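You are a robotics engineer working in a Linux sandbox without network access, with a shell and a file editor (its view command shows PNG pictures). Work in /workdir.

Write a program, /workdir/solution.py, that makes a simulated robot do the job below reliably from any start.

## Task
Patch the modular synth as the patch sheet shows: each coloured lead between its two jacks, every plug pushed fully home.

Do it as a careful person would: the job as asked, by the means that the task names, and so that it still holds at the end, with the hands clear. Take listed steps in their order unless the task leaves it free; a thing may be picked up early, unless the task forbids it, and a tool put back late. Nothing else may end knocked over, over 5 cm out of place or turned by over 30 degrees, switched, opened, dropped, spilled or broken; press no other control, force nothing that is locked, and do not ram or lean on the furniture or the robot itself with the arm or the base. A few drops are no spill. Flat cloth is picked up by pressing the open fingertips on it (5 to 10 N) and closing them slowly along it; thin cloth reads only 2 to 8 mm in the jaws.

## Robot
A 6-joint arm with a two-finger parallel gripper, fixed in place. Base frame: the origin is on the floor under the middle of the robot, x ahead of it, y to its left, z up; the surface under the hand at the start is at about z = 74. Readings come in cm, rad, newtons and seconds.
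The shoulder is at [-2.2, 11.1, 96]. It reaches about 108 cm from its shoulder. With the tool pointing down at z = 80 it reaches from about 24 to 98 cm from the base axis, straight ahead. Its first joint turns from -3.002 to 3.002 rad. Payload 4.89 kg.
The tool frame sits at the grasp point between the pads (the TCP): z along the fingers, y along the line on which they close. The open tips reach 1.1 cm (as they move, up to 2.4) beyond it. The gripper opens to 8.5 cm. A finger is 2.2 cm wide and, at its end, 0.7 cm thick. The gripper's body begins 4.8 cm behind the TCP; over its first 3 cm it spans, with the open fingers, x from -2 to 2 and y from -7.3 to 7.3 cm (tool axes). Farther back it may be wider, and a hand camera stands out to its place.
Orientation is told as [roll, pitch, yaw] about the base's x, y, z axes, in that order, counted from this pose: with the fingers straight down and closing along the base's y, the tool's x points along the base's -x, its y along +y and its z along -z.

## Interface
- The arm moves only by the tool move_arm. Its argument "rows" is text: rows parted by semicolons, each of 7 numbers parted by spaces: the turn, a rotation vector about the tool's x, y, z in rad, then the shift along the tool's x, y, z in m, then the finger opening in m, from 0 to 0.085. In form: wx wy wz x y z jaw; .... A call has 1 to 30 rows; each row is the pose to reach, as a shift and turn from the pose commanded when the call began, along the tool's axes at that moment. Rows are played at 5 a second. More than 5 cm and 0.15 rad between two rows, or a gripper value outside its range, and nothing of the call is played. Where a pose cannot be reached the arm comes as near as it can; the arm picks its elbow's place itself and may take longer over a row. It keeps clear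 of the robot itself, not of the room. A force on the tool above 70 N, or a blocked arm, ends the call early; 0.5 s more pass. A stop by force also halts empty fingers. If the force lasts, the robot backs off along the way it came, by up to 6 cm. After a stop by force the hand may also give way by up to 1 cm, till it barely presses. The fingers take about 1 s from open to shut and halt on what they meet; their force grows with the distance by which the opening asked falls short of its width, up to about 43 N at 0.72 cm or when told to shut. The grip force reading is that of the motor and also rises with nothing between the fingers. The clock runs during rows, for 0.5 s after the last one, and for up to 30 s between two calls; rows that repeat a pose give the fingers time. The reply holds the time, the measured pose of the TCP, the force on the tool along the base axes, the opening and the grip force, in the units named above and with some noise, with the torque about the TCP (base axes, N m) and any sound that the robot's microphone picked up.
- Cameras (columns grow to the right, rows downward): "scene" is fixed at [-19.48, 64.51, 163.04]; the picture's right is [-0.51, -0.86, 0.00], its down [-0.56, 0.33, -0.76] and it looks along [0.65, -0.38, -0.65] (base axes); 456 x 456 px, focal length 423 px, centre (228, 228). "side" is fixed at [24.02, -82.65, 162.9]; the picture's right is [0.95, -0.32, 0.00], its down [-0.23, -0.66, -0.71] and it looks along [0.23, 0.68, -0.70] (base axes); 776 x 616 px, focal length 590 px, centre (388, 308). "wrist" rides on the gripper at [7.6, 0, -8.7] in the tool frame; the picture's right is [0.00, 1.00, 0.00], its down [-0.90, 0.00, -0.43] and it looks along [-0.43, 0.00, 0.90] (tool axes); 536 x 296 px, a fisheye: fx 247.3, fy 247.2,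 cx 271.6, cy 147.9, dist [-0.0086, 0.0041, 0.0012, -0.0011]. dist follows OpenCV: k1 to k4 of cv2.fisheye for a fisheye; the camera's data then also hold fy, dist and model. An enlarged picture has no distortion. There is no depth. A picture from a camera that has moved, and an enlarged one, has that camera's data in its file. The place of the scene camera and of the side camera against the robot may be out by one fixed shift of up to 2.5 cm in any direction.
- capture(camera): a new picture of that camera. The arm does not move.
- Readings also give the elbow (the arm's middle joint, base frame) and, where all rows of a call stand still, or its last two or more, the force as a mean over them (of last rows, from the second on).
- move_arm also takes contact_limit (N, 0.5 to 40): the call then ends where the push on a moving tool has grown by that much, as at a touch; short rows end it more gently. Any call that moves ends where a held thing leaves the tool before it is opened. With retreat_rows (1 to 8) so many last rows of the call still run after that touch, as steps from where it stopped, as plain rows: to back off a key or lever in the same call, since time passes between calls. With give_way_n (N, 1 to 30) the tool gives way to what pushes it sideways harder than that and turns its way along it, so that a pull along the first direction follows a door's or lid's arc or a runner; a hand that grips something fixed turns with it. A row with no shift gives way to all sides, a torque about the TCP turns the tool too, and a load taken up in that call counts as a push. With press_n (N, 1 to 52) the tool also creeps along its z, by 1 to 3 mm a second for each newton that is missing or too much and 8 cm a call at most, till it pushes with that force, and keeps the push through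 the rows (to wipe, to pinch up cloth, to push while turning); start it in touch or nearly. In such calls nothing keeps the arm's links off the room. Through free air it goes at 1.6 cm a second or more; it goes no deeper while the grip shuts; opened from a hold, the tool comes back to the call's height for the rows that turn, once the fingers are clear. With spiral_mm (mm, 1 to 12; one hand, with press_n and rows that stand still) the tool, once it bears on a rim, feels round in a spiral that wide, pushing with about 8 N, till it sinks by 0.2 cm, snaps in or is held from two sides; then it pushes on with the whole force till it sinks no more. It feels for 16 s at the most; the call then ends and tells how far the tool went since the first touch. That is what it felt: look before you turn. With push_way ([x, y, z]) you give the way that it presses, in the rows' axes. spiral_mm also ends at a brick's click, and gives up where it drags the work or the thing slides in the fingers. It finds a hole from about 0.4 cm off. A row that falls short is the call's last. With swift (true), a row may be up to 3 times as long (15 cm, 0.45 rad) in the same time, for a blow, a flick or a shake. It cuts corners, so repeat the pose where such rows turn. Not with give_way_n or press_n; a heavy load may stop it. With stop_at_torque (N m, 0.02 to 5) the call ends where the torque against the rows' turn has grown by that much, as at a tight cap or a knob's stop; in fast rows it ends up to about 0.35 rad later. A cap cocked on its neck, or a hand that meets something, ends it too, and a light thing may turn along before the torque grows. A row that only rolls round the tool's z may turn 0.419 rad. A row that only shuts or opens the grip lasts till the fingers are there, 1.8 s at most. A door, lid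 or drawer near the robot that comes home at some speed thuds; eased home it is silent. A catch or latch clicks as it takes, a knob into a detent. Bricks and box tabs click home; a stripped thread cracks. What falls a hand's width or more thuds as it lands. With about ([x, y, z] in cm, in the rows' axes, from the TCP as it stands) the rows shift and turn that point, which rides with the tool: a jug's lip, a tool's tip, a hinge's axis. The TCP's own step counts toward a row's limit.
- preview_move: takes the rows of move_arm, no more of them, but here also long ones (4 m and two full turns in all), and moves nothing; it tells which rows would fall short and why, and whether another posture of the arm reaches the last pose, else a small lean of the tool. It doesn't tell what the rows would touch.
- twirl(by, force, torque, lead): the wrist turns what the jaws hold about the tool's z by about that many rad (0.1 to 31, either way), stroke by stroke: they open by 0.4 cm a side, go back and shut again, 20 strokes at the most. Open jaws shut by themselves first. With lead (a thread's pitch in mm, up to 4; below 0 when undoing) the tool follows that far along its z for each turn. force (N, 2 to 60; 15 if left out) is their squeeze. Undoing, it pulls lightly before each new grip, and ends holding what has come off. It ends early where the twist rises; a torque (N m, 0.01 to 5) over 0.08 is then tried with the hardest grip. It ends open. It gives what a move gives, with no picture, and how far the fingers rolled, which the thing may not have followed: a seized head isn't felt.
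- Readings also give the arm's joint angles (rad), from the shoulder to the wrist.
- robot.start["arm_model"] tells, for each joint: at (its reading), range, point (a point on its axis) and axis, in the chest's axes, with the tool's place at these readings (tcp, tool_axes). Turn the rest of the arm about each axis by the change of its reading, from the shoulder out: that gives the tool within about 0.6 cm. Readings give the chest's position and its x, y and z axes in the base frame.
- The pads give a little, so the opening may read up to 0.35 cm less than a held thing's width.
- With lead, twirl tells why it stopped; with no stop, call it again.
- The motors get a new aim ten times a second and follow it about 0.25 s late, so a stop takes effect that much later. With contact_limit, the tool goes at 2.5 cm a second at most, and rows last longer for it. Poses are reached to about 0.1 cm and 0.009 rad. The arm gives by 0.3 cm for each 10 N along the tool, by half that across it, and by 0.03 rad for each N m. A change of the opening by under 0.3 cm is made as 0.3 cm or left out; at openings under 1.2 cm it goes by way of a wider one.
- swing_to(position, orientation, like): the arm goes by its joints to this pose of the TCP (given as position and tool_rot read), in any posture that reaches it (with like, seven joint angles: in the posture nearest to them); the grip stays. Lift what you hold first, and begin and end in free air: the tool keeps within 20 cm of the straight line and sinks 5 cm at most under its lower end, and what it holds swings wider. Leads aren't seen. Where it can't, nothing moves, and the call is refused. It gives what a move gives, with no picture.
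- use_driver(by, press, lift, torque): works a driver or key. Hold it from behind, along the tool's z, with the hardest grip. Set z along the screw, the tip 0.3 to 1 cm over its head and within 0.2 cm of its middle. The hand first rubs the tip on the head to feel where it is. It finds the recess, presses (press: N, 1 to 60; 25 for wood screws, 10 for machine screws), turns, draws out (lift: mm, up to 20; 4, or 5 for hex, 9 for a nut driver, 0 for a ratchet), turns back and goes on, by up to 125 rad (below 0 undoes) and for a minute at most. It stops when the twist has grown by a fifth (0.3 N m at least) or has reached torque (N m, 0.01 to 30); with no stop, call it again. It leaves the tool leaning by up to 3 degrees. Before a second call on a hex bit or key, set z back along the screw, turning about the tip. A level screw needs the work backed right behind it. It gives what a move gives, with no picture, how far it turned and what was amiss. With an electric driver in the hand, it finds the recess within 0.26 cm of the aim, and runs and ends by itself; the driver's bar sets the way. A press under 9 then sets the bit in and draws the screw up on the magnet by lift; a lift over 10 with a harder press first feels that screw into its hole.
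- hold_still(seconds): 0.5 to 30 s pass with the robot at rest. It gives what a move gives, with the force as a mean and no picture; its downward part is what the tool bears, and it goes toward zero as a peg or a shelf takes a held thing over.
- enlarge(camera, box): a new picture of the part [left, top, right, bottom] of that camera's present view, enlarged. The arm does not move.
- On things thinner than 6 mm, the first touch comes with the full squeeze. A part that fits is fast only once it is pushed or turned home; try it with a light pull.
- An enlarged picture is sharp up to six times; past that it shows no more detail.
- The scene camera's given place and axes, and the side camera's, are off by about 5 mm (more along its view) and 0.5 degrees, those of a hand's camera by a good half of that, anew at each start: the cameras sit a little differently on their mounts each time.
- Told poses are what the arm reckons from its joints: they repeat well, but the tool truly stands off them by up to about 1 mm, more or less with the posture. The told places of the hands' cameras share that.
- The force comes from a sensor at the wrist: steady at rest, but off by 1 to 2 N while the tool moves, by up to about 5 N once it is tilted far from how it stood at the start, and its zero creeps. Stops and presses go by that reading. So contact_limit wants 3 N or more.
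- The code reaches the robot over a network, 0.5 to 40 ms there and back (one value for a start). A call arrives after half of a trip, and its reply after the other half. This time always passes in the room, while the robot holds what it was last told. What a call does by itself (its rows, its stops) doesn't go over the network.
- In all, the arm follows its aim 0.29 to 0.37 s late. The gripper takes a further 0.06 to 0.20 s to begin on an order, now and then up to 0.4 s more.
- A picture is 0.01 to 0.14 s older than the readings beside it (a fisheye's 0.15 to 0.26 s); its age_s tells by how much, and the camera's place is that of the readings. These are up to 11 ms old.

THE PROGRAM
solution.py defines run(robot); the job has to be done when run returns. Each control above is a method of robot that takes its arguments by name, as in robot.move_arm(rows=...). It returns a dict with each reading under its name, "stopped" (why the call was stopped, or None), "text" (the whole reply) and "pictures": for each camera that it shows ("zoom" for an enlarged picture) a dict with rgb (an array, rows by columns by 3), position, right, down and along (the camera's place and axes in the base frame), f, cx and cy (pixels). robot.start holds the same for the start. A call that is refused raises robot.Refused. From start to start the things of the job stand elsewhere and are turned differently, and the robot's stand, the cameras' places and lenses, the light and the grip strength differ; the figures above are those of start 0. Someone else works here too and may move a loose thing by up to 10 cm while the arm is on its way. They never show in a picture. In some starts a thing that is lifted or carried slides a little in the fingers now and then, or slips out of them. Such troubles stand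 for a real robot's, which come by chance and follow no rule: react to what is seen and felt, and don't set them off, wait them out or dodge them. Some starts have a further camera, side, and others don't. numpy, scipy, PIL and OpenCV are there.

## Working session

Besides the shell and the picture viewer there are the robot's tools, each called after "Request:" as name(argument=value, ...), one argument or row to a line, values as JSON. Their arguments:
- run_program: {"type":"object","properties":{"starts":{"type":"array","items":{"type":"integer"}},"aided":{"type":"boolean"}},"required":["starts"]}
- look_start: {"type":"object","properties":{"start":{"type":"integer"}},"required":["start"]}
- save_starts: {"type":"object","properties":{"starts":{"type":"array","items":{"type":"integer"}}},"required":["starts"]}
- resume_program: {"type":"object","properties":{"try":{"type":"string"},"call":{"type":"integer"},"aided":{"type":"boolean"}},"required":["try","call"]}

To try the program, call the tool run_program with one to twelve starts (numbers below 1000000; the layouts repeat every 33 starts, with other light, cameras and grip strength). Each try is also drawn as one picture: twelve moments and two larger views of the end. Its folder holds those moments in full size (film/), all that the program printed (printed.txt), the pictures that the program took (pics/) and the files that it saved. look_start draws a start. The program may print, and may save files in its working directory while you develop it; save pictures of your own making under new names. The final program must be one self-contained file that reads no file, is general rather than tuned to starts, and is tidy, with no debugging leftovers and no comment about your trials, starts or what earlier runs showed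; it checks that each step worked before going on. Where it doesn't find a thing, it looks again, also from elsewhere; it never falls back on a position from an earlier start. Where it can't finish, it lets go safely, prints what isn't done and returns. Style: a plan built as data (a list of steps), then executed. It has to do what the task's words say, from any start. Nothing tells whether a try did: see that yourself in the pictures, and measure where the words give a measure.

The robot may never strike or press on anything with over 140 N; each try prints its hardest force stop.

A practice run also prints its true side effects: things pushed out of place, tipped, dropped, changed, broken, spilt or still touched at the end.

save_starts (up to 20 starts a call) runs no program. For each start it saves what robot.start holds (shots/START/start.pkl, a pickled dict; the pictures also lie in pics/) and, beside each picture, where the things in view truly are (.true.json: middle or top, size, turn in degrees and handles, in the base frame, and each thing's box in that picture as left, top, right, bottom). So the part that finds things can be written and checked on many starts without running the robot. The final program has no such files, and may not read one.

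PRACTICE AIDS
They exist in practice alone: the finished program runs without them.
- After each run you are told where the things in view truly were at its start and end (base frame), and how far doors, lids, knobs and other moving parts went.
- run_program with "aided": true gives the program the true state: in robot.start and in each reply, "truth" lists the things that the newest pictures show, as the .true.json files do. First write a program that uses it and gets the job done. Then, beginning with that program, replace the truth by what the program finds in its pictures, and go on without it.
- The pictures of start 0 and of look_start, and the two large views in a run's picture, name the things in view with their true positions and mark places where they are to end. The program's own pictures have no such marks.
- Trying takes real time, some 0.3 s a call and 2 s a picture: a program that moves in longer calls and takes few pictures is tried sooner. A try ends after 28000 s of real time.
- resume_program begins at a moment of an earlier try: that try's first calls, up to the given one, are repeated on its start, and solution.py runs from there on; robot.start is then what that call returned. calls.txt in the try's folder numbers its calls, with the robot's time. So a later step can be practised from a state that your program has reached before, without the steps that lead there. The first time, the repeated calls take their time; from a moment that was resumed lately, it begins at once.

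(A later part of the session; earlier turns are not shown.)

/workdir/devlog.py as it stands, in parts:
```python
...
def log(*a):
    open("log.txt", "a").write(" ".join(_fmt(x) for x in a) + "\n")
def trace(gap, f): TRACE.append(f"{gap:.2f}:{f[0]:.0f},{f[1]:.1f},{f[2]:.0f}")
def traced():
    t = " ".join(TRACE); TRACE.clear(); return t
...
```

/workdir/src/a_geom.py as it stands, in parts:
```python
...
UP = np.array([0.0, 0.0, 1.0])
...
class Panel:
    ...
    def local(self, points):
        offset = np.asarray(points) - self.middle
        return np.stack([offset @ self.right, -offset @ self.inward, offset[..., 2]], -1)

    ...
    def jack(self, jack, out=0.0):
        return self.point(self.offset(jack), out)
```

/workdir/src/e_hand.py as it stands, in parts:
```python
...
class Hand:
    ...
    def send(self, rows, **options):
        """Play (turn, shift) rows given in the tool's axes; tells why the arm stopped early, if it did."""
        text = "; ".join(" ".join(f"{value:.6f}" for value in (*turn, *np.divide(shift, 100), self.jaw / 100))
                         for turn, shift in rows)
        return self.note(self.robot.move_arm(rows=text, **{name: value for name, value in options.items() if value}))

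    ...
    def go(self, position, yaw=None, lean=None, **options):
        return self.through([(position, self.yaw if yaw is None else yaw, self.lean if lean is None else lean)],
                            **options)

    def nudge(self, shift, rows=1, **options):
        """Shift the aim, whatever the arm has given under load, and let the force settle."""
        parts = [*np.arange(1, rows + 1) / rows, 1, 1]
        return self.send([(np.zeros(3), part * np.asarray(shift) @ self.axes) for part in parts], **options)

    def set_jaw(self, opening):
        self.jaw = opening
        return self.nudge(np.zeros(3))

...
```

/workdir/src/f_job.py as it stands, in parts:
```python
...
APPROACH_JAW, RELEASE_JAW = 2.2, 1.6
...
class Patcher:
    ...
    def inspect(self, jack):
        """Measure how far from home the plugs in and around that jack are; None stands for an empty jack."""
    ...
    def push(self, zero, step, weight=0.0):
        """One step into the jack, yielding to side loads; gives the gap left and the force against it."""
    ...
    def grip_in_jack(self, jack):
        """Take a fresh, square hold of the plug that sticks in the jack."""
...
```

```bash
cd /workdir && cat src/f_job.py | head -420
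```

```text
FINGERTIP, FINGER_HALF_WIDTH = 2.39, 1.1
GRIP_BEHIND_FACE, GRIP_BELOW_TCP = 1.55, 2.0
APPROACH_JAW, RELEASE_JAW = 2.2, 1.6
HOVER_Z, LOW_HANG_Z, HIGH_HANG_Z = 98.0, 118.0, 127.0
LANE_LENGTH, EASY_REACH = 24.0, 88.0
HOME_GAP = 0.07
SNAG_FORCE = 8.0
ATTEMPTS = 5
WEIGHT = lambda force: 0.0

# Corners of the nearly shut gripper and of its camera, in the tool's axes.
GRIPPER = np.array([(x, sign * y, z) for sign in (-1, 0, 1) for xs, y, zs in [
    ((-1.3, 1.3), 2.0, (2.4, 0.0)), ((-2.0, 2.0), 4.2, (-2.5,)), ((-2.0, 2.0), 7.0, (-5.0, -9.0)),
    ((-4.5, 4.5), 3.5, (-8.0, -14.0)), ((7.0, 10.5), 2.5, (-6.0, -11.0))] for x in xs for z in zs])

Grasp = namedtuple("Grasp", "position yaw lean")


def square(centre, half):
    return [centre + [a, b, 0] for a in (-half, half) for b in (-half, half)]


def at_height(position, z):
    return np.array([position[0], position[1], z])


def grasp_at(point, yaw, lean, rise, below):
    """The pose that has the point between the pads, with the fingers' lowest corner that far below it."""
    slant = lean - rise
    depth = FINGERTIP - (below - FINGER_HALF_WIDTH * abs(np.sin(slant))) / np.cos(slant)
    return Grasp(point - depth * tool_axes(yaw, lean)[:, 2], yaw, lean)


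def plug_grasp(plug, slant):
    return grasp_at(plug.at(-GRIP_BEHIND_FACE), plug.yaw, plug.rise + slant, plug.rise, 0.39)


class Patcher:
    """Finds the synth and the leads, and plugs them in."""

    def __init__(self, robot):
        self.robot, self.hand = robot, Hand(robot)
        self.panel = self.lettering = None
        self.patches = {}
        self.places = {}
        self.gaps = {}
        self.inspected = set()
        self.grip = None

    # Looking

    def rise(self, height=HOVER_Z):
        if self.hand.position[2] < height - 0.5:
            self.hand.go(at_height(self.hand.position, height))

    def look_from(self, pose, points):
        """An enlarged picture of the points from that pose, reached from above with open fingers."""
        self.rise(min(pose[0][2], HOVER_Z))
        self.hand.jaw = OPEN
        self.hand.go(*pose)
        return self.hand.zoom(points)

    def look_down(self, target, half, yaw, height, shifts):
        """Enlarged pictures of the target from above, one for each sideways shift of the camera."""
        views = []
        for shift in sorted(shifts, key=lambda shift: -shift @ (self.hand.position - target)):
            eye = at_height(target, max(target[2] + height, 102.0)) + shift - 0.22 * height * heading(yaw)
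            views.append(self.look_from((eye - tool_axes(yaw) @ CAMERA_PLACE, yaw, 0.0), square(target, half)))
        return views

    def find_synth(self):
        hand = self.hand
        views = [View(picture) for name, picture in self.robot.start["pictures"].items() if name != "wrist"]
        self.rise(HIGH_HANG_Z)
        for turn in (None, 0.0, 0.8, -0.8):
            way = bearing(synth_candidates(views)[0].middle) if turn is None else turn
            hand.go(at_height(SHOULDER + 42 * heading(way), HIGH_HANG_Z), way, 0.25)
            picture = hand.look().picture
            views.append(View(picture | {"rgb": picture["rgb"][:int(picture["cy"] + 0.14 * picture["f"])]}))
            for guess in synth_candidates(views, 1 if turn is None else 2):
                for distance, lean in ((36, 0.52), (42, 0.62)):
                    view = self.look_from(hand.aim_camera(guess.middle, distance, guess.yaw, lean),
                                          [guess.point(right, 0, up) for right in (-28, 0, 28) for up in (-6, 6)])
                    panel = find_jack_row(view, guess)
                    keep("row", [view], self)  # dev
                    if panel and self.measure_panel(view, panel):
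                        return
        raise Trouble("the synth was not found")

    def measure_panel(self, view, panel):
        """Fix the jacks' places, and the hand camera's mounting with them, from views all round."""
        hand = self.hand
        sightings = [sight_jacks(view, panel, 0.5)]
        for right, distance, turn, lean in [(-14, 22, 0, 30), (0, 22, 0, 30), (14, 22, 0, 30), (12, 20, -45, 15),
                                            (14, 17, 0, 0), (0, 17, 0, 0), (-14, 17, 0, 0), (-12, 20, 45, 15)]:
            hand.go(*hand.aim_camera(panel.point(right, 0), distance, panel.yaw + np.radians(turn), np.radians(lean)))
            view = hand.zoom([panel.point(right + aside, 0, up) for aside in (-8.5, 8.5) for up in (-1, 2)])
            sightings.append(sight_jacks(view, panel, 1.0))
            if len(sightings[-1][1]) < 2 and len(sightings) <= 4:
                return False
            panel, mount, miss = fit_panel(sightings, panel, hand.mount, True)
            hand.mount = mount
        log("panel", panel.middle, np.degrees(panel.yaw), miss * 10, [len(s[1]) for s in sightings])  # dev
        if miss > 0.05 or sum(len(jacks) >= 2 for _, jacks, _ in sightings) < 7:
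            hand.mount = np.zeros(6)
            return False
        self.panel = panel
        self.lettering = PanelPrint([View(picture, mount) for picture, _, _ in sightings[1:4]], panel)
        keep("ref", [View(s[0]) for s in sightings[1:4]], self)  # dev
        return True

    def follow_panel(self, views):
        """Bring the panel's pose up to date; tells whether the views showed it."""
        panel = self.lettering.follow(views, self.panel)
        log("panel moved", panel and self.panel.local(panel.middle)[:2], panel and np.degrees(panel.yaw - self.panel.yaw))  # dev
        self.panel = panel or self.panel
        return panel is not None

    def find_panel_again(self):
        last = self.panel
        for distance, right in ((34, 0), (40, -8), (40, 8)):
            view = self.look_from(self.hand.aim_camera(last.point(right, 0), distance, last.yaw, 0.5),
                                  [last.point(right + aside, 0, up) for aside in (-28, 0, 28) for up in (-6, 6)])
            keep("again", [view], self)  # dev
            panel = self.lettering.search(view, last)
            if panel:
                self.panel = panel
                return
        raise Trouble("the synth is not where it was")

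    def read_sheet(self):
        panel = self.panel
        for right, up, out in ((0, 28, 0), (-10, 26, 0), (10, 26, 0), (0, 24, 10), (-20, 30, 5), (20, 30, 5)):
            for aside in (0, -12, 12):
                view = self.look_from((panel.point(right, out, up), panel.yaw, np.radians(42)),
                                      [panel.point(aside + across, -35, z) for across in (-25, 25) for z in (-5, 20)])
                self.patches = read_patches(view, panel.right) or {}
                if len(self.patches) == len(COLOURS):
                    log(self.patches)  # dev
                    return
                keep("sheet", [view], self)  # dev
        raise Trouble("the patch sheet could not be read")

    def bench_guesses(self, right, out, turn, colours, detailed=False):
        """(score, colour, plug) for what may be loose plugs round that place on the bench, best first."""
        panel = self.panel
        centre, yaw = at_height(panel.point(right, out), BOARD_Z), panel.yaw + turn
        pose = self.hand.aim_camera(centre + 4 * heading(yaw), 46, yaw, -0.15)
        guesses = []
        for middle, half in [(corner, 14) for corner in square(centre, 12)] if detailed else [(centre, 24)]:
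            view = self.look_from(pose, square(middle, half))
            keep("wide", [view], self)  # dev
            guesses += [(score, colour, plug) for colour in colours
                        for score, plug in spot_plugs(view, colour, middle, 2.6 * half, BOARD_Z)
                        if self.on_bench(view, colour, plug)]
        return sorted(guesses, key=lambda guess: -guess[0])

    def on_bench(self, view, colour, plug):
        """Whether the view shows the bench at the plug's place, and not the synth or a plug in one of its jacks."""
        right, out, up = self.panel.local(np.linspace(plug.middle, view.position, 80)).T
        hidden = (np.abs(right) < 22.5) & (out > -TOP_DEPTH - 0.5) & (out < 0.3) & (up < JACK_BELOW_TOP)
        for jack in self.patches[colour]:
            if self.gaps.get(jack) is not None:
                hidden |= np.linalg.norm([right - self.panel.offset(jack), out - 1.5, up], axis=0) < 1.8
        return abs(right[0]) < 80 and -30 < out[0] < 25 and not hidden.any()

    def survey(self):
        """Note roughly where each lead's plugs lie."""
        guesses = [guess for right in (-46, 0, 46) for guess in self.bench_guesses(right, 0, 0.0, self.patches)]
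        for _, colour, plug in sorted(guesses, key=lambda guess: guess[0]):
            self.places[colour] = self.panel.local(plug.middle)[:2]
        log("survey", *[(c, max(g[0] for g in guesses if g[1] == c), self.places[c]) for c in self.places])  # dev

    def close_look(self, colour, guess):
        """The plugs of that colour near the guess, and the pair of views that shows them."""
        turn = np.clip(wrist_turn(guess.middle, guess.yaw), -2.6, 2.6)
        yaw = turn - wrist_turn(guess.middle, 0.0)
        across = unit(np.cross(UP, guess.axis))
        views = self.look_down(guess.middle, 7, yaw, 29, [6 * across, -6 * across])
        keep("near" + colour, views, self)  # dev
        plugs = place_plugs(views, colour, guess.middle, 16)
        log(colour, *[(self.panel.local(p.middle), np.degrees([wrap(p.yaw - self.panel.yaw), p.rise]), p.m) for p in plugs])  # dev
        return plugs, views

    def find_plugs(self, colour, search):
        """Look for a lead's loose plugs where it was last seen, then from other sides, then at the places to search."""
        last = [self.places[colour]] if colour in self.places else []
        looks = [(place, turn, detailed) for places, turn, detailed in [
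            (last, 0.0, False), (last, 0.0, True), (search, 0.0, False), (last, 1.2, True), (last, -1.2, True),
            (search, 0.0, True)] for place in places]
        for (right, out), turn, detailed in looks:
            tried = []
            for score, _, guess in self.bench_guesses(np.clip(right, -52, 52), np.clip(out, -6, 6), turn, [colour], detailed):
                if len(tried) < 2 and score > 0.17 and all(np.linalg.norm(guess.middle - other) > 5 for other in tried):
                    tried.append(guess.middle)
                    plugs, views = self.close_look(colour, guess)
                    if plugs:
                        self.places[colour] = self.panel.local(plugs[0].middle)[:2]
                        return plugs, views
        return [], []

    def inspect(self, jack):
        """Measure how far from home the plugs in and around that jack are; None stands for an empty jack."""
        if jack in self.inspected:
            return self.gaps[jack]
        for again in (False, True):
            middle = np.clip(jack, 1, JACKS - 2)
            views = self.look_down(self.panel.jack(middle, 1.0), 7, self.panel.yaw, 20,
                                   [4 * self.panel.right, -4 * self.panel.right])
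            keep("check", views, self)  # dev
            if self.follow_panel(views):
                break
            if again:
                raise Trouble("the panel's lettering does not show")
            self.find_panel_again()
        for colour, ends in self.patches.items():
            for end in ends:
                if abs(end - middle) <= 1:
                    self.gaps[end] = jack_gap(views, colour, self.panel.jack(end), self.panel.inward)
                    self.inspected.add(end)
        log("GAP", jack, *[(j, self.gaps[j]) for j in sorted(self.inspected) if abs(j - middle) <= 1 and self.gaps[j] is not None])  # dev
        return self.gaps[jack]

    # Taking hold

    def possible(self, grasp):
        """Whether the arm reaches the grasp with the gripper clear of the synth and of the plugs in it."""
        axes = tool_axes(grasp.yaw, grasp.lean)
        corners = grasp.position + GRIPPER @ axes.T
        right, out, _ = self.panel.local(corners).T
        front = np.where(corners[:, 2] < self.panel.middle[2] + 2, 4.5, 0.7)
        hits = (np.abs(right) < 23) & (out > -TOP_DEPTH - 1.5) & (out < front) & (corners[:, 2] < SYNTH_TOP_Z - 0.1)
        hits |= (GRIPPER[:, 2] < 0) & (corners[:, 2] < BOARD_Z + 1.2)
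        return (not hits.any() and abs(wrist_turn(grasp.position, grasp.yaw)) < WRIST_RANGE
                and stretch(grasp.position + 0.5 * UP, axes) < LONGEST_STRETCH)

    def crowding(self, grasp, leads, radius):
        """How many points of leads lie where the fingers come down."""
        x, y, z = ((leads - grasp.position) @ tool_axes(grasp.yaw, grasp.lean)).T
        return np.sum((np.abs(x) < FINGER_HALF_WIDTH) & (np.abs(y) > radius + 0.3) & (np.abs(y) < APPROACH_JAW / 2 + 0.8)
                      & (z < FINGERTIP) & (z > -4))

    def choose_plug(self, plugs, views, crowd):
        """The plug that is easiest to take and the fingers' slant to it, or None."""
        options = []
        for plug in plugs:
            slants = [slant for slant in np.radians([0, 5, 10, 15, -5, -10, -15]) if self.possible(plug_grasp(plug, slant))]
            if slants:
                grasp = plug_grasp(plug, slants[0])
                crowding = self.crowding(grasp, lead_points(views, None, plug.middle, 3), BARREL_RADIUS)
                log("option", np.degrees(slants[0]), crowding)  # dev
                if crowding <= crowd:
                    cost = abs(slants[0]) + crowding / 100 + np.linalg.norm(grasp.position - SHOULDER) / 1000
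                    options.append((cost, plug, slants[0]))
        return min(options, key=lambda option: option[0])[1:] if options else None

    def come_over(self, grasp, height, jaw=APPROACH_JAW):
        """Bring the narrowed fingers straight down to that height over the grasp."""
        self.rise()
        self.hand.jaw = jaw
        self.inspected.clear()
        position, yaw, lean = grasp
        if self.hand.through([(at_height(position, max(HOVER_Z, position[2] + height)), yaw, lean),
                              (position + height * UP, yaw, lean)], step=3.0):
            raise Trouble("the hand met something on its way down")

    def pinch(self, grasp, spare, lift):
        """Feel down to the grasp, or to the bench where that comes first, and shut the fingers."""
        hand = self.hand
        position, yaw, lean = grasp
        if hand.go(position + 0.9 * UP, yaw, lean, step=1.0, contact_limit=6):
            raise Trouble("something is under the fingers")
        touched = hand.go(position - spare * UP, yaw, lean, step=0.15, contact_limit=4)
        log("pinch", bool(touched), hand.position - position)  # dev
        hand.go(at_height(position, hand.position[2] + lift if touched else position[2] - spare / 2), yaw, lean)
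        hand.set_jaw(0.0)

    def take(self, colour, views, plug, slant):
        """Make sure from close above that the plug still lies there, and take it by its barrel."""
        self.come_over(plug_grasp(plug, slant), 6.0)
        view = self.hand.zoom(square(plug.middle, 3))
        keep("last" + colour, [view], self)  # dev
        seen, matches = fit_plug([*views, view], colour, plug)
        log("last look", matches, seen.middle - plug.middle, np.degrees(seen.rise - plug.rise))  # dev
        if matches[-1] < 0.4 or not has_colour([view], seen, colour):
            raise Trouble(f"the {colour} plug is no longer where it was seen")
        self.pinch(plug_grasp(seen, slant), 0.3, 0.13)
        self.note_grip(seen)

    def note_grip(self, plug):
        hand = self.hand
        self.grip = Plug((plug.face - hand.position) @ hand.axes * [1, 0, 1], plug.axis @ hand.axes * [1, 0, 1])
        log("width", hand.width, self.grip.face, self.grip.axis)  # dev
        if not self.holds_plug():
            raise Trouble("the fingers did not close on a plug")

    def holds_plug(self):
        return abs(self.hand.width - 2 * BARREL_RADIUS) < 0.15

    def carry(self, goals, **options):
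        stopped = self.hand.through(goals, **options)
        if stopped or not self.holds_plug():
            raise Trouble(stopped or "the plug has slipped")

    def rake(self, plug):
        """Draw a plug that lies out of reach nearer, with the fingertips set down beyond it."""
        hand = self.hand
        yaw = -2.8 - wrist_turn(plug.middle, 0.0)
        corner = plug.at(-BARREL_LENGTH) - 1.8 * heading(yaw) - BARREL_RADIUS * UP
        for lean in -np.radians(np.arange(0, 55, 2)):
            position = corner - tool_axes(yaw, lean) @ [-FINGER_HALF_WIDTH, 0, FINGERTIP]
            if stretch(position + 3 * UP, tool_axes(yaw, lean)) < LONGEST_STRETCH:
                break
        self.come_over(Grasp(position, yaw, lean), 3.0, 0.6)
        touched = hand.go(position - 0.4 * UP, yaw, lean, step=0.3, contact_limit=4)
        log("rake", np.degrees(lean), touched, hand.position - position)  # dev
        position = at_height(position, hand.position[2] + (0.2 if touched else 0.6))
        distance = np.linalg.norm((corner - SHOULDER)[:2]) - EASY_REACH
        stopped = hand.through([(position, yaw, lean), (position + distance * heading(yaw), yaw, lean)], step=1.0, contact_limit=6)
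        log("raked", distance, stopped); snap("raked", self)  # dev
        hand.go(hand.position - 1.5 * heading(yaw) + 2 * UP, yaw, lean)

    def haul(self, colour, side):
        """Draw a lead by its cable onto the free end of the board, where its plugs can be taken."""
        hand, panel = self.hand, self.panel
        right, out = self.places[colour]
        centre = at_height(panel.point(right, out), BOARD_Z + 1)
        centre += 7 * unit(at_height(SHOULDER, centre[2]) - centre)
        yaw = bearing(centre - SHOULDER)
        views = self.look_down(centre, 19, yaw, 40, [8 * heading(yaw + turn) for turn in (1.0, -1.0, np.pi)])
        keep("cable" + colour, views, self)  # dev
        leads = lead_points(views, None, centre, 22)
        options = []
        for middle, way in cable_pieces(lead_points(views, colour, centre, 22)):
            for yaw, lean in itertools.product((way, way + np.pi), np.radians([0, 10, 20, 30, 40])):
                grasp = grasp_at(middle, yaw, lean, 0.0, CABLE_RADIUS)
                if panel.local(middle)[1] < 19 and self.possible(grasp):
                    from_plug = np.linalg.norm(panel.local(middle)[:2] - (right, out))
                    cost = 3 * lean + self.crowding(grasp, leads, CABLE_RADIUS) / 10 - min(from_plug, 14) / 14
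                    options.append((cost + abs(wrist_turn(middle, yaw)) / 10, grasp))
        if not options:
            raise Trouble(f"the {colour} lead cannot be reached")
        cost, grasp = min(options, key=lambda option: option[0])
        log("haul", cost, panel.local(grasp.position), np.degrees([wrap(grasp.yaw - panel.yaw), grasp.lean]), len(options))  # dev
        self.come_over(grasp, 5.0)
        self.pinch(grasp, 0.7, 0.05)
        log("cable width", hand.width)  # dev
        if not 0.1 < hand.width < 1.1:
            raise Trouble("the fingers did not close on the cable")
        start = panel.local(hand.position)
        if abs(start[0]) > 32:
            side = np.sign(start[0])
            path = [(hand.position + 4 * UP, grasp.yaw, grasp.lean)]
        else:
            path = [(at_height(hand.position, HIGH_HANG_Z), grasp.yaw, 0.0),
                    (at_height(panel.point(side * 40, -8), HIGH_HANG_Z), grasp.yaw, 0.0),
                    (at_height(panel.point(side * 40, -8), 105), grasp.yaw, 0.0)]
        rest = at_height(panel.point(side * 31, 10), BOARD_Z + FINGERTIP + 1)
        stopped = hand.through(path + [(rest + 4 * UP, grasp.yaw, 0.0), (rest, grasp.yaw, 0.0)], step=2.0)
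        self.places[colour] = (side * 38, 0)
        if stopped:
            raise Trouble(stopped)
        hand.set_jaw(APPROACH_JAW)

    def let_go(self, side):
        """Lay down beside the synth whatever the fingers hold, and lift the hand clear."""
        hand, panel = self.hand, self.panel
        holding = hand.jaw == 0 and hand.width > 0.1
        right, out, up = panel.local(hand.position)
        if holding and abs(right) < 23 and out < 6 and abs(up) < 6:
            holding = not hand.nudge(-2.5 * panel.inward, rows=16, contact_limit=6)
        if holding and hand.position[2] > BOARD_Z + 4:
            rest = at_height(panel.point(side * 29, 6), BOARD_Z + FINGERTIP)
            height = panel.middle[2] + 9
            hand.through([(at_height(hand.position, max(height, hand.position[2] - 10)), hand.yaw, hand.lean),
                          (at_height(rest, height), panel.yaw, 0.0), (rest + 3 * UP, panel.yaw, 0.0)],
                         contact_limit=SNAG_FORCE)
            hand.go(at_height(hand.position, rest[2]), step=0.5, contact_limit=5)
        if hand.jaw < RELEASE_JAW:
            hand.set_jaw(RELEASE_JAW)
        self.rise()

    # Carrying and plugging

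    def jack_pose(self, jack, out, up=0.0):
        """The hand's pose that has the held plug level, with its face that far out from the jack."""
        lean = np.arcsin(self.grip.axis[2])
        return self.panel.jack(jack, out) + up * UP - tool_axes(self.panel.yaw, lean) @ self.grip.face, self.panel.yaw, lean

    def lay_out(self, colour, jack, attempt):
        """Lift the whole lead clear, then trail its free plug along the bench beside the synth on the way to the jack."""
        hand, panel = self.hand, self.panel
        side = np.sign(panel.offset(jack))
        right, out, _ = panel.local(hand.position)
        height = LOW_HANG_Z if side * right > 30 else HIGH_HANG_Z
        yaw = panel.yaw + side * np.pi / 4
        tangled = attempt > 0 or abs(right) < 30
        far, lane = panel.offset(jack) + side * LANE_LENGTH, (2.0, -1.0, 4.0)[attempt % 3]

        def over(right, out, z):
            return at_height(panel.point(right, out), z)

        self.carry([(hand.position + 6 * UP, hand.yaw, hand.lean),
                    (over(np.clip(right, -42, 42), np.clip(out, 0, 6), height), hand.yaw, 0.0)],
                   contact_limit=SNAG_FORCE if tangled else None)
        self.carry([(over(far, lane, height), yaw, 0.0)], step=3.0)
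        self.places[colour] = (far, 6)
        self.carry([(over(far, lane, 114), yaw, 0.0), (over(far - side * 14, lane + 2, 104), yaw, 0.0),
                    self.jack_pose(jack, 3.0, 7.0)], step=2.0)

    def bring(self, jack):
        """Carry a lead's second plug low over the row to its jack."""
        hand = self.hand
        pose = self.jack_pose(jack, 3.0, 7.0)
        clear = at_height(hand.position + 3 * unit(pose[0] - hand.position), max(pose[0][2], hand.position[2] + 3))
        self.carry([(hand.position + 3 * UP, hand.yaw, hand.lean), (clear, hand.yaw, hand.lean), pose],
                   contact_limit=SNAG_FORCE)
```

```bash
cd /workdir && cat src/f_job.py | tail -n +421; cat devlog.py mk.sh resume.py k.py dev.py
```

```text
    def check_grip(self, colour):
        """See how the plug has shifted in the fingers."""
        hand, before = self.hand, self.grip
        view = hand.zoom([hand.position + hand.axes @ (before.at(along) + [0, aside, 0])
                          for along in (-5.2, 1.8) for aside in (-2, 2)])
        keep("held" + colour, [view], self)  # dev
        ends = plug_ends(view, colour, Plug(hand.position + hand.axes @ before.face, hand.axes @ before.axis))
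        if ends is None:
            raise Trouble(f"the {colour} plug does not show between the fingers")
        eye = (view.position - hand.position) @ hand.axes
        rays = [unit((end - view.position) @ hand.axes) for end in ends if end is not None]

        def moved(x):
            axis = Rotation.from_rotvec([0, x[2], 0]).apply(before.axis)
            return Plug(before.at(-GRIP_BEHIND_FACE) + [x[0], 0, x[1]] + GRIP_BEHIND_FACE * axis, axis)

        def misses(x):
            plug = moved(x)
            marks = plug.face - BARREL_RADIUS * np.cross(plug.axis, [0, -1, 0]), plug.at(-BARREL_LENGTH - SLEEVE_LENGTH - 0.04)
            return [np.cross(mark - eye, ray)[1] / 0.03 for mark, ray in zip(marks, rays)] + list(x / [0.15, 0.08, 0.04])

        change = least_squares(misses, np.zeros(3)).x
        log("slip", change[:2], np.degrees(change[2]), len(rays))  # dev
        self.grip = moved(change)
        if np.linalg.norm(change[:2]) > 0.8 or self.grip.face[0] > -FINGER_HALF_WIDTH + 0.4:
            raise Trouble(f"the {colour} plug has slid too far in the fingers")

    def push(self, zero, step, weight=0.0):
        """One step into the jack, yielding to side loads; gives the gap left and the force against it."""
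        hand, panel = self.hand, self.panel
        aside, _, lift = panel.local(panel.middle + hand.force - zero)
        stopped = hand.nudge(0.008 * aside * panel.right + 0.014 * (lift - weight) * UP + step * panel.inward)
        if stopped or not self.holds_plug():
            raise Trouble(stopped or "the plug has slipped")
        gap = panel.local(hand.position + hand.axes @ self.grip.face)[1]
        trace(gap, panel.local(panel.middle + hand.force - zero))  # dev
        return gap, (zero - hand.force) @ panel.inward

    def insert(self, colour, jack):
        """From above the jack: find the hole with the pin, then press the plug home."""
        hand = self.hand
        right = self.panel.offset(jack)
        view = hand.zoom([self.panel.point(np.clip(right + aside, -22, 22), 0, up) for aside in (-14, 14) for up in (0, 3)])
        keep("pre", [view], self)  # dev
        if not self.follow_panel([view]):
            self.carry([self.jack_pose(jack, 6.0, 11.0)])
            if not self.follow_panel([hand.zoom([self.panel.point(right + aside, 0, 2) for aside in (-16, 16)])]):
                raise Trouble("the panel is not where it was")
            self.carry([self.jack_pose(jack, 3.0, 7.0)])
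        self.check_grip(colour)
        self.carry([self.jack_pose(jack, 2.6, 3.0), self.jack_pose(jack, 2.3)], step=1.0, contact_limit=7)
        for up in (0.0, -0.22, 0.22, -0.45, 0.45):
            self.carry([self.jack_pose(jack, 2.0, up)], step=0.5)
            zero = hand.force
            gap, force = self.push(zero, 0.5)
            while gap > 0.65 and force < 7:
                gap, force = self.push(zero, 0.25)
            log("enter", up, traced())  # dev
            if gap < 0.95:
                hand.nudge(-0.02 * force * self.panel.inward)
                self.gaps[jack] = gap + 0.015 * force
                self.press(jack)
                return
            hand.nudge(-0.8 * self.panel.inward, rows=2)
        raise Trouble(f"the pin did not find jack {jack + 1}")

    def grip_in_jack(self, jack):
        """Take a fresh, square hold of the plug that sticks in the jack."""
        hand = self.hand
        plug = Plug(self.panel.jack(jack, max(self.gaps[jack], 0.0)), self.panel.inward)
        grasp = Grasp(plug.at(-GRIP_BEHIND_FACE - 0.1) + (GRIP_BELOW_TCP - 0.1) * UP, self.panel.yaw, 0.0)
        if hand.jaw > 0:
            self.come_over(grasp, 4.0)
        hand.set_jaw(RELEASE_JAW)
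        if hand.go(*grasp, step=1.0, turn=0.06, contact_limit=7):
            raise Trouble("something is under the fingers")
        zero = hand.force
        hand.set_jaw(0.0)
        self.note_grip(plug)
        return zero

    def press(self, jack):
        """Push the plug through the jack's spring until it comes up against the panel."""
        hand, panel = self.hand, self.panel
        zero = self.grip_in_jack(jack)
        gap, force, spring = self.gaps[jack], 0.0, 6.0
        for _ in range(25):
            gap, force = self.push(zero, 0.15 if gap > 0.1 or force < spring - 2 else 0.09, WEIGHT(force))
            if gap > 0.08:
                spring = max(spring, force)
            if force > min(spring + 3.5, 25) or gap < -0.25:
                break
        log("press", jack, traced())  # dev
        hand.nudge(-0.02 * force * panel.inward)
        hand.set_jaw(RELEASE_JAW)
        hand.go(hand.position + 5 * UP - 0.3 * panel.inward, step=2.0)

    def fetch(self, colour, jack, mate, attempt):
        """Get a plug of the lead into the jack, or the lead into a better place for that."""
        half_done = self.gaps.get(mate) is not None
        search = [(self.panel.offset(mate), 6)] if half_done else [(right, 0) for right in (-46, 0, 46)]
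        plugs, views = self.find_plugs(colour, search)
        choice = self.choose_plug(plugs, views, crowd=15 * 2 ** attempt)
        nearest = min(plugs, key=lambda plug: np.linalg.norm(plug.middle - SHOULDER), default=None)
        if choice:
            self.take(colour, views, *choice)
            if half_done:
                self.bring(jack)
            else:
                self.lay_out(colour, jack, attempt)
            self.insert(colour, jack)
        elif nearest and np.linalg.norm((nearest.middle - SHOULDER)[:2]) > EASY_REACH + 2:
            self.rake(nearest)
        elif colour in self.places and not half_done:
            self.haul(colour, np.sign(self.panel.offset(jack)))
        else:
            raise Trouble(f"the {colour} lead was not found")

    def connect(self, colour, jack, mate):
        """See to it that the jack holds a plug of that colour, fully home."""
        gap = self.inspect(jack) if self.gaps.get(jack) is not None else None
        for attempt in range(ATTEMPTS):
            if gap is not None and gap <= HOME_GAP:
                return
            try:
                if gap is None:
                    self.fetch(colour, jack, mate, attempt)
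                else:
                    self.press(jack)
            except Trouble as trouble:
                print(f"{colour} lead, jack {jack + 1}: {trouble}")
                log("TROUBLE", colour, jack, trouble); snap("trouble", self); give_up(self)  # dev
                self.let_go(np.sign(self.panel.offset(mate if self.gaps.get(mate) is not None else jack)))
            gap = self.inspect(jack)
        if gap is None or gap > HOME_GAP:
            raise Trouble("no plug is home in it")

    def withdraw(self):
        self.rise(LOW_HANG_Z)
        self.hand.set_jaw(OPEN)


Step = namedtuple("Step", "name action arguments")


def lead_order(patcher):
    """(colour, outer jack, inner jack) for each lead, so that those which lie in the others' way come first."""
    def ends(colour):
        return sorted(patcher.patches[colour], key=lambda jack: -abs(patcher.panel.offset(jack)))

    def rank(colour):
        side = np.sign(patcher.panel.offset(ends(colour)[0]))
        others = [patcher.places[other] for other in waiting if other != colour and other in patcher.places]
        right, out = patcher.places.get(colour, (50, 0))
        in_front = abs(right) < 46 and out > 5
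        return sum(20 < side * a < 46 and b > 5 for a, b in others), not in_front, -abs(right) if in_front else abs(right)

    waiting, order = list(patcher.patches), []
    while waiting:
        colour = min(waiting, key=rank)
        waiting.remove(colour)
        order.append((colour, *ends(colour)))
    return order


def patching_plan(patcher):
    return [Step(f"{colour} plug home in jack {jack + 1} from the left", patcher.connect, (colour, jack, mate))
            for colour, outer, inner in lead_order(patcher) for jack, mate in ((outer, inner), (inner, outer))]


def execute(plan, patcher, stop_at_failure=False):
    """Carry out the steps; gives those that did not work out."""
    failed = []
    for index, step in enumerate(plan):
        try:
            step.action(*step.arguments)
        except (Trouble, patcher.robot.Refused) as trouble:
            print(f"{step.name}: {trouble}")
            log("FAILED", step.name, trouble)  # dev
            if stop_at_failure:
                return plan[index:]
            failed.append(step)
    return failed


def run(robot):
    patcher = Patcher(robot)
    preparation = [Step("find the synth", patcher.find_synth, ()), Step("read the patch sheet", patcher.read_sheet, ()),
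                   Step("look over the leads", patcher.survey, ())]
    undone = execute(preparation, patcher, stop_at_failure=True)
    if not undone:
        plan = patching_plan(patcher)
        execute(plan, patcher)
        for _ in range(3):
            patcher.inspected.clear()
            undone = execute(sorted(plan, key=lambda step: step.arguments[1]), patcher)
            if all(step.arguments[1] in patcher.inspected for step in plan):
                break
        final(patcher)  # dev
    patcher.withdraw()
    print("Not done: " + "; ".join(step.name for step in undone) if undone else "All plugs are home.")


import pickle
KEPT = []; TRACE = []
def _fmt(x):
    if isinstance(x, (np.ndarray, list, tuple)): return "[" + " ".join(_fmt(v) for v in x) + "]"
    return f"{x:.2f}" if isinstance(x, (float, np.floating)) else str(x)
def log(*a):
    open("log.txt", "a").write(" ".join(_fmt(x) for x in a) + "\n")
def trace(gap, f): TRACE.append(f"{gap:.2f}:{f[0]:.0f},{f[1]:.1f},{f[2]:.0f}")
def traced():
    t = " ".join(TRACE); TRACE.clear(); return t
def keep(name, views, job):
    p = job.panel
    pics = [dict(v.picture, rgb=cv2.imencode(".png", v.rgb)[1]) for v in views]
    KEPT.append(dict(name=name, pics=pics, panel=p and (p.middle, p.yaw), mount=job.hand.mount, pose=(job.hand.position, job.hand.axes),
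                     grip=job.grip and (job.grip.face, job.grip.axis), gaps=dict(job.gaps), places=dict(job.places), jaw=job.hand.jaw))
    log("#", len(KEPT) - 1, name, job.hand.reply["clock"], "call", job.robot.calls)
def snap(name, job, R=50):
    P = job.panel.point(0, 5, 0); v = View(job.robot.start["pictures"]["scene"]); uv = v.project(P)
    r = R * v.focal[0] / np.linalg.norm(P - v.position); h, w = v.rgb.shape[:2]
    box = [int(max(uv[0] - r, 0)), int(max(uv[1] - r, 0)), int(min(uv[0] + r, w)), int(min(uv[1] + r, h))]
    keep(name, [View(job.robot.enlarge(camera="scene", box=box)["pictures"]["zoom"])], job)
def final(job):
    log("FINAL", *[(j, job.gaps[j]) for j in sorted(job.gaps)])
    keep("end", [job.look_from(job.hand.aim_camera(job.panel.point(0, 5), 36, job.panel.yaw, -0.1), square(job.panel.point(0, 5), 22))], job)
class GiveUp(Exception): pass
TROUBLES = []
def give_up(job):
    TROUBLES.append(1)
    if len(TROUBLES) >= 5 or job.hand.reply["clock"] > 1700: raise GiveUp
class Counted:
    def __init__(self, robot): self.robot, self.calls, self.start, self.Refused = robot, 0, robot.start, robot.Refused
    def __getattr__(self, name):
        def call(**k):
            r = getattr(self.robot, name)(**k); self.calls += 1; return r
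        return call
_run = run
def run(robot):
    try: _run(Counted(robot))
    except GiveUp: print('gave up (dev)')
    finally: pickle.dump(KEPT, open("kept.pkl", "wb"))
cat src/*.py devlog.py > solution.py
# python3 resume.py RUN KEPTINDEX bodyfile : builds solution.py that restores the state and runs the body
exec(open('dev.py').read())
import base64,zlib,os
run_,i=sys.argv[1],int(sys.argv[2]); cache=f'mine/state_{run_}_{i}.pkl'
if not os.path.exists(cache):
    K=kept(run_); r=[k for k in K if k['name']=='ref'][-1]; k=K[i]
    s=int(run_.split('start')[1]); f=sorted(glob.glob(f'runs/{run_}/pics/*_wrist.json'))[0]; lens=json.load(open(f))
    sc=glob.glob(f'runs/{run_}/pics/000_scene.json') or glob.glob(f'shots/{s}/pics/*scene.json'); sc=json.load(open(sc[0]))
    st=dict(panel=(k['panel'][0].tolist(),float(k['panel'][1])),mount=k['mount'].tolist(),image=PanelPrint(r['V'],r['P']).image.astype(np.float16).tolist(),lens=lens,scene=sc,
      gaps={a:(None if b is None else float(b)) for a,b in k.get('gaps',{}).items()},places={a:[float(x) for x in b] for a,b in k.get('places',{}).items()},jaw=k.get('jaw',8.5),grip=k['grip'] and [g.tolist() for g in k['grip']])
    pickle.dump(st,open(cache,'wb'))
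st=pickle.load(open(cache,'rb'))
code=''.join(open(f).read() for f in sorted(glob.glob('src/*.py')))+open('devlog.py').read()
code+=f'''
import base64,zlib
STATE=pickle.loads(zlib.decompress(base64.b64decode({base64.b64encode(zlib.compress(pickle.dumps(st)))!r})))
def _run(robot):
    st=STATE; robot.start=dict(robot.start); robot.start['pictures']=dict(wrist=robot.capture(camera='wrist')['pictures']['wrist'],scene=robot.capture(camera='scene')['pictures']['scene'])
    job=Patcher(robot); hand=job.hand; job.panel=Panel(*st['panel']); hand.mount=np.array(st['mount']); hand.jaw=st['jaw']
    hand.lean=np.arcsin(np.clip(-hand.axes[2,0],-1,1))
    job.lettering=PanelPrint.__new__(PanelPrint); job.lettering.image=np.array(st['image'],np.float32); job.gaps=st['gaps']; job.places=st['places']; job.grip=st['grip'] and Plug(*st['grip'])
    job.patches={{'blue': [0, 3], 'yellow': [1, 10], 'green': [2, 8], 'red': [5, 7], 'orange': [9, 12], 'purple': [11, 13], 'pink': [14, 15]}}
    body(job,hand)
'''+open(sys.argv[3]).read()
open('solution.py','w').write(code)
exec(open('dev.py').read())
K=kept(sys.argv[1]); n=int(sys.argv[2]); ims=[];L=[]
for i,k in enumerate(K):
    if any(a==str(i) or (not a.isdigit() and k['name'].startswith(a)) for a in sys.argv[3:]):
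        for p in k['pics']: ims.append(p['rgb']); L.append(f"{i} {k['name']}")
mont(ims,n,labels=L)
import pickle,glob,json,sys
for _f in sorted(glob.glob('src/*.py')): exec(compile(open(_f).read(),_f,'exec'))
from tr import *
def load(f):
    d=json.load(open(f.replace('.png','.json'))); d['rgb']=cv2.imread(f)[:,:,::-1].copy()
    for k in ('position','right','down','along'): d[k]=np.array(d[k])
    return d
def mont(ims,n,S=None,name='mine/a.jpg',labels=None):
    S=S or min(536,1600//n); out=[]
    for i,im in enumerate(ims):
        if im.ndim==2: im=cv2.cvtColor((np.clip(im,0,1)*255).astype(np.uint8) if im.dtype!=np.uint8 else im,cv2.COLOR_GRAY2RGB)
        s=S/max(im.shape[:2]); im=cv2.resize(im[:,:,::-1],None,fx=s,fy=s,interpolation=cv2.INTER_AREA)
        o=np.zeros((S,S,3),np.uint8); o[:im.shape[0],:im.shape[1]]=im[:S,:S]
        if labels: cv2.putText(o,str(labels[i]),(3,14),0,0.5,(255,0,255),2)
        out.append(o)
    while len(out)%n: out.append(out[0]*0)
    cv2.imwrite(name,np.vstack([np.hstack(out[i:i+n]) for i in range(0,len(out),n)]),[1,90])
def kept(pat):
    K=pickle.load(open(sorted(glob.glob(f'runs/{pat}*/kept.pkl'))[0],'rb'))
    for k in K:
        for p in k['pics']:
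            if p['rgb'].ndim<3: p['rgb']=cv2.imdecode(p['rgb'],1)
        k['V']=[View(p,k['mount']) for p in k['pics']]; k['P']=k['panel'] and Panel(*k['panel'])
    return K
```

```bash
cd /workdir && cat body.py; ls runs | tail -20; grep -h "^press" runs/014_start2/log.txt | head -20
```

```text
def body(job,hand):
    hand.jaw=0.0; job.gaps[1]=0.67; P=job.panel
    zero=job.grip_in_jack(1)
    def state():
        gap=P.local(hand.position + hand.axes @ job.grip.face)[1]; trace(gap,P.local(P.middle+hand.force-zero)); return gap,(zero-hand.force)@P.inward
    def load():
        g,f=state(); TRACE.pop()
        for _ in range(6):
            if f>10.5 or g<-0.1: break
            g,f=job.push(zero,min(0.15,0.03*(12-f)+0.03))
    def wiggle(axis,deg):
        rows=[]
        for a in (1,1,-1,-1,1,1,-1,-1,0,0,0):
            r=Rotation.from_rotvec(np.radians(deg)*a*np.array(axis,float)); p=job.grip.face; rows.append((r.as_rotvec(),p-r.apply(p)))
        st=hand.send(rows); state(); log('wiggle',axis,deg,st,traced())
    for axis,deg in [([1,0,0],0),([1,0,0],4),([1,0,0],4),([0,1,0],1.5),([0,1,0],1.5),([0,0,1],1.5),([0,0,1],1.5),([1,0,0],4),([1,0,0],4)]:
        load(); wiggle(axis,deg)
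    hand.nudge(-0.2*P.inward); hand.set_jaw(RELEASE_JAW); hand.go(hand.position+5*UP,step=2.0)
    job.inspect(1); log('synth',P.local(job.panel.middle),np.degrees(job.panel.yaw-P.yaw))
009_start1
009_start10
009_start13
009_start18
009_start21
009_start25
009_start28
009_start32
009_start34
009_start6
010_start0
010_start18
011_start0
012_start2
013_start2
014_start18
014_start2
014_start5
015_start2
016_start2
press 15 0.66:-2,2.8,1 0.65:-1,8.9,3 0.60:-1,10.4,3 0.51:1,13.4,3 0.34:0,13.2,0 0.23:0,13.7,0 0.01:-0,13.2,-1 -0.04:-1,13.8,-0 -0.15:1,13.0,-1 -0.25:1,13.4,-1 -0.26:2,13.2,-1 -0.32:1,14.2,-0 -0.41:2,14.0,-0
press 14 0.70:-2,6.0,1 0.69:-1,9.8,2 0.63:-2,12.8,2 0.57:-3,15.1,3 0.46:-1,16.2,1 0.29:-1,14.1,1 0.09:0,14.2,1 0.00:1,16.0,1 -0.21:1,13.6,-0 -0.28:1,15.5,0 -0.39:1,14.9,-0 -0.53:3,12.9,-1
press 13 0.69:-3,4.6,1 0.68:-1,7.5,0 0.63:-1,9.4,2 0.57:0,11.5,1 0.48:0,14.1,1 0.22:-1,12.1,0 0.06:-1,12.1,0 0.04:-1,16.1,1 0.03:-1,16.8,1 -0.20:-0,12.3,-1 -0.21:0,14.4,0 -0.26:2,17.0,0 -0.32:2,17.3,0 -0.55:2,13.9,0
press 11 0.64:-1,2.9,1 0.63:-3,8.2,2 0.55:-2,11.2,3 0.42:-2,11.3,3 0.28:-2,10.4,0 0.11:-0,10.2,0 0.09:-1,15.6,1 0.08:-0,15.8,1 0.07:-1,19.2,2
press 5 0.64:-1,2.8,1 0.55:-0,7.4,1 0.50:0,9.1,1 0.45:-1,11.5,2 0.32:-1,12.4,0 0.21:1,12.1,0 0.01:0,11.8,0 0.01:0,11.6,-0 -0.00:-1,14.2,1 -0.00:0,18.4,2
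press 7 0.59:-2,5.0,1 0.49:-1,7.3,2 0.40:-1,8.5,2 0.32:-2,8.6,1 0.16:-1,8.7,0 0.00:-1,8.6,-0 -0.01:-2,12.3,0
press 2 0.70:-0,3.1,1 0.59:0,7.6,2 0.55:1,9.5,2 0.52:-0,12.1,3 0.43:1,14.1,2 0.34:1,15.1,2 0.21:0,14.9,1 -0.02:0,14.9,1 -0.02:1,14.6,-1 -0.15:-0,14.5,1 -0.25:-3,15.2,-1 -0.39:-1,14.8,-0 -0.40:-2,16.8,1
press 8 0.77:-1,2.8,1 0.76:-0,9.9,2 0.78:-1,12.2,3 0.70:0,14.9,1 0.61:-0,17.4,2 0.42:0,16.0,1 0.32:0,16.1,2 0.18:0,18.0,2 0.17:-0,21.1,0 0.12:1,25.4,2
press 1 0.67:-1,5.1,1 0.62:0,9.2,2 0.59:-0,11.6,3 0.55:-1,14.2,4 0.49:0,16.1,2 0.31:-1,16.1,2 0.28:0,17.3,2 0.06:-1,13.7,-1 -0.10:-1,16.3,2 -0.20:-2,14.1,-1 -0.51:-3,10.5,0
press 1 0.37:-2,4.9,2 0.36:-0,8.6,2 0.36:0,14.0,4 0.31:0,16.7,2 0.19:-0,16.6,2 -0.03:-1,14.0,1 -0.18:-0,14.2,1 -0.30:-1,14.6,-1 -0.45:-1,16.7,1
press 0 0.63:-1,6.3,2 0.58:-2,8.2,2 0.55:-1,8.8,1 0.49:0,11.5,2 0.43:-1,14.0,2 0.38:-1,15.3,3 0.05:-0,11.8,-1 -0.06:-1,13.7,1 -0.13:-1,14.0,-1 -0.15:-1,16.3,2 -0.31:1,13.6,-1 -0.33:-1,16.5,2 -0.52:-1,15.6,1
press 0 0.64:-1,2.6,1 0.64:-0,6.8,2 0.50:1,9.9,2 0.29:-0,8.1,0 0.17:1,7.8,1 0.09:0,8.9,-0 0.08:-0,13.7,2 0.08:-1,13.0,-1 -0.01:-0,14.6,0 -0.07:-0,15.1,0 -0.08:-0,15.5,0 -0.30:-2,13.2,0 -0.31:-2,14.8,1 -0.61:-3,10.5,-1
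press 0 0.66:0,3.7,1 0.64:-1,5.7,2 0.60:-0,7.9,3 0.50:-1,8.8,1 0.33:-0,9.8,1 0.28:-1,9.8,1 0.06:-0,10.2,1 0.03:-1,10.7,1 0.02:1,15.6,2
press 0 0.64:-1,5.6,2 0.56:-0,8.1,3 0.52:-0,9.2,3 0.42:-1,10.9,2 0.18:-1,8.1,1 0.06:-1,8.8,0 0.05:1,13.8,2 0.04:0,16.6,2
press 0 0.69:1,4.4,1 0.63:-0,6.0,1 0.55:1,8.6,2 0.50:-0,10.6,3 0.27:-0,8.5,0 0.14:-0,8.5,0 0.04:-1,9.5,0 0.04:1,13.5,1 0.02:1,16.3,2
press 0 0.65:-1,2.5,1 0.63:-0,6.2,2 0.56:0,8.3,3 0.50:-1,9.5,1 0.33:-1,9.0,1 0.12:-1,7.8,0 0.06:-1,9.7,1 0.06:-1,11.9,1 0.05:1,13.6,2
press 0 0.69:-2,2.3,1 0.68:-1,5.5,2 0.59:-1,9.1,3 0.54:-1,10.8,3 0.35:0,10.9,1 0.20:-1,10.5,1 0.05:0,11.5,1 0.05:-1,12.3,1 0.02:0,15.9,2
press 0 0.68:1,3.9,1 0.68:0,6.1,2 0.59:-0,9.9,3 0.52:-0,10.3,1 0.44:1,13.0,2 0.34:1,12.4,1 0.09:-0,11.5,-2 0.09:-0,12.3,1 0.01:1,15.2,2 -0.06:1,14.1,-1 -0.08:1,16.4,1 -0.21:-1,14.7,1 -0.54:-2,9.0,-3
press 12 0.68:-1,3.0,1 0.67:-2,9.4,3 0.60:-1,12.4,3 0.55:-1,13.9,1 0.50:1,15.4,1 0.45:0,18.2,2 0.09:0,12.8,-1 0.08:1,17.7,0 -0.03:1,17.6,0 -0.06:1,17.7,0 -0.31:4,15.1,0 -0.31:2,17.6,1 -0.45:3,17.8,1
press 12 0.26:1,4.4,1 0.26:-0,7.5,1 0.17:-1,13.1,3 0.09:1,13.4,3 0.02:-0,12.7,1 -0.02:1,16.5,1 -0.03:1,16.5,2 -0.07:0,19.9,2
```

```bash
cd /workdir && cat > body.py <<'EOF'
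def body(job,hand):
    hand.jaw=0.0; job.gaps[1]=0.67; P=job.panel
    zero=job.grip_in_jack(1)
    def state():
        gap=P.local(hand.position + hand.axes @ job.grip.face)[1]; trace(gap,P.local(P.middle+hand.force-zero)); return gap,(zero-hand.force)@P.inward
    def load(F):
        g,f=state(); TRACE.pop()
        for _ in range(6):
            if f>F-0.7 or g<-0.1: break
            g,f=job.push(zero,min(0.15,0.028*(F-f)))
    def wiggle(deg):
        rows=[]
        for a in (.5,1,1,.3,-.4,-1,-1,-.3,.4,1,1,.3,-.4,-1,-1,-.5,0,0,0):
            r=Rotation.from_rotvec(np.radians(deg)*a*np.array([1.,0,0])); p=job.grip.face; rows.append((r.as_rotvec(),p-r.apply(p)))
        st=hand.send(rows); state(); log('wiggle',deg,st,traced())
    for i in range(9):
        load(10); wiggle(12)
    hand.nudge(-0.2*P.inward); hand.set_jaw(RELEASE_JAW); hand.go(hand.position+5*UP,step=2.0)
    job.inspect(1); log('synth',P.local(job.panel.middle),np.degrees(job.panel.yaw-P.yaw), P.local(job.panel.jack(1)))
EOF
python3 resume.py 014_start2 96 body.py
```

```text
(no output)
```

Request:
resume_program(
  try="014_start2",
  call=572,
)

```text
start 2: the program ran to its end; ended at 914 s after 40 calls; force stops 0; side effects: none; picture: runs/017_start2/film.png
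truly, at the start (base frame, cm): blue synth lead middle [44.7, 66.9, 74.2]; blue synth plug middle [55.2, 67.8, 74.5], turned 37.0 degrees; blue synth plug middle [54.7, 63.6, 74.5], turned -6.0 degrees; yellow synth lead middle [58.1, -32.5, 75.1]; yellow synth plug middle [68.3, -30.4, 75.4], turned -44.0 degrees; yellow synth plug middle [68.3, -34.6, 75.4], turned -77.0 degrees; green synth lead middle [58.0, 46.5, 75.1]; green synth plug middle [68.4, 48.6, 75.4], turned 81.0 degrees; green synth plug middle [68.4, 44.4, 75.4], turned -58.0 degrees; red synth lead middle [43.8, 4.0, 75.1]; red synth plug middle [41.7, 14.3, 75.4], turned 162.0 degrees; red synth plug middle [45.9, 14.3, 75.4], turned 167.0 degrees; orange synth lead middle [56.0, -54.2, 74.2]; orange synth plug middle [66.1, -51.6, 74.5], turned -46.0 degrees; orange synth plug middle [66.3, -55.8, 74.5], turned -76.0 degrees; purple synth lead middle [43.8, 35.5, 75.1]
truly, at the end (base frame, cm): blue synth lead middle [44.7, 66.9, 74.2]; blue synth plug middle [55.2, 67.8, 74.5], turned 37.0 degrees; blue synth plug middle [54.7, 63.6, 74.5], turned -6.0 degrees; yellow synth lead middle [44.6, 28.9, 78.8]; yellow synth plug middle [55.9, 23.8, 84.7], turned -76.0 degrees; yellow synth plug middle [46.1, 42.2, 75.4], turned 169.0 degrees; green synth lead middle [48.1, 12.8, 82.8]; green synth plug middle [56.5, 5.3, 84.7], turned -88.0 degrees; green synth plug middle [55.9, 21.2, 84.7], turned -56.0 degrees; red synth lead middle [47.9, 9.5, 80.9]; red synth plug middle [56.2, 13.2, 84.7], turned 89.0 degrees; red synth plug middle [56.4, 8.0, 84.7], turned 92.0 degrees; orange synth lead middle [56.0, -54.2, 74.2]; orange synth plug middle [66.1, -51.6, 74.5], turned -46.0 degrees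; orange synth plug middle [66.3, -55.8, 74.5], turned -76.0 degrees; purple synth lead middle [47.9, -5.4, 81.6]
```

```bash
cd /workdir && ls runs | tail -3 && cat runs/017_start2/log.txt
```

```text
015_start2
016_start2
017_start2
width 0.95 [-1.59 -0.00 1.96] [-1.00 0.00 0.00]
wiggle 12 None 0.68:-2,2.7,1 0.63:-1,8.2,2 0.60:-1,8.3,2 0.60:-1,9.3,2 0.58:-1,8.3,0 0.57:-1,8.2,0 0.42:0,6.2,0
wiggle 12 None 0.41:-0,8.3,1 0.41:-0,8.2,1 0.40:1,12.0,2 0.30:0,8.0,1
wiggle 12 None 0.30:0,7.8,1 0.29:-1,10.8,1 0.20:-1,9.2,1
wiggle 12 None 0.20:-1,9.0,1 0.19:-1,8.9,1 0.19:-1,8.9,1 0.18:1,12.0,1 0.04:1,7.6,0
wiggle 12 None 0.04:0,8.4,0 0.04:0,8.3,0 0.03:-1,11.2,1 -0.14:1,6.3,-0
wiggle 12 None -0.20:0,5.5,-1
wiggle 12 None -0.28:1,3.8,-2
wiggle 12 None -0.31:1,4.5,-2
wiggle 12 None -0.32:1,4.5,-2
# 0 check 913.80 call 40
panel moved [-0.00 -0.09] -0.28
GAP 1 [1 -0.01] [2 -0.01]
synth [-0.00 -0.09 0.00] -0.28 [-17.23 -0.18 0.00]
```

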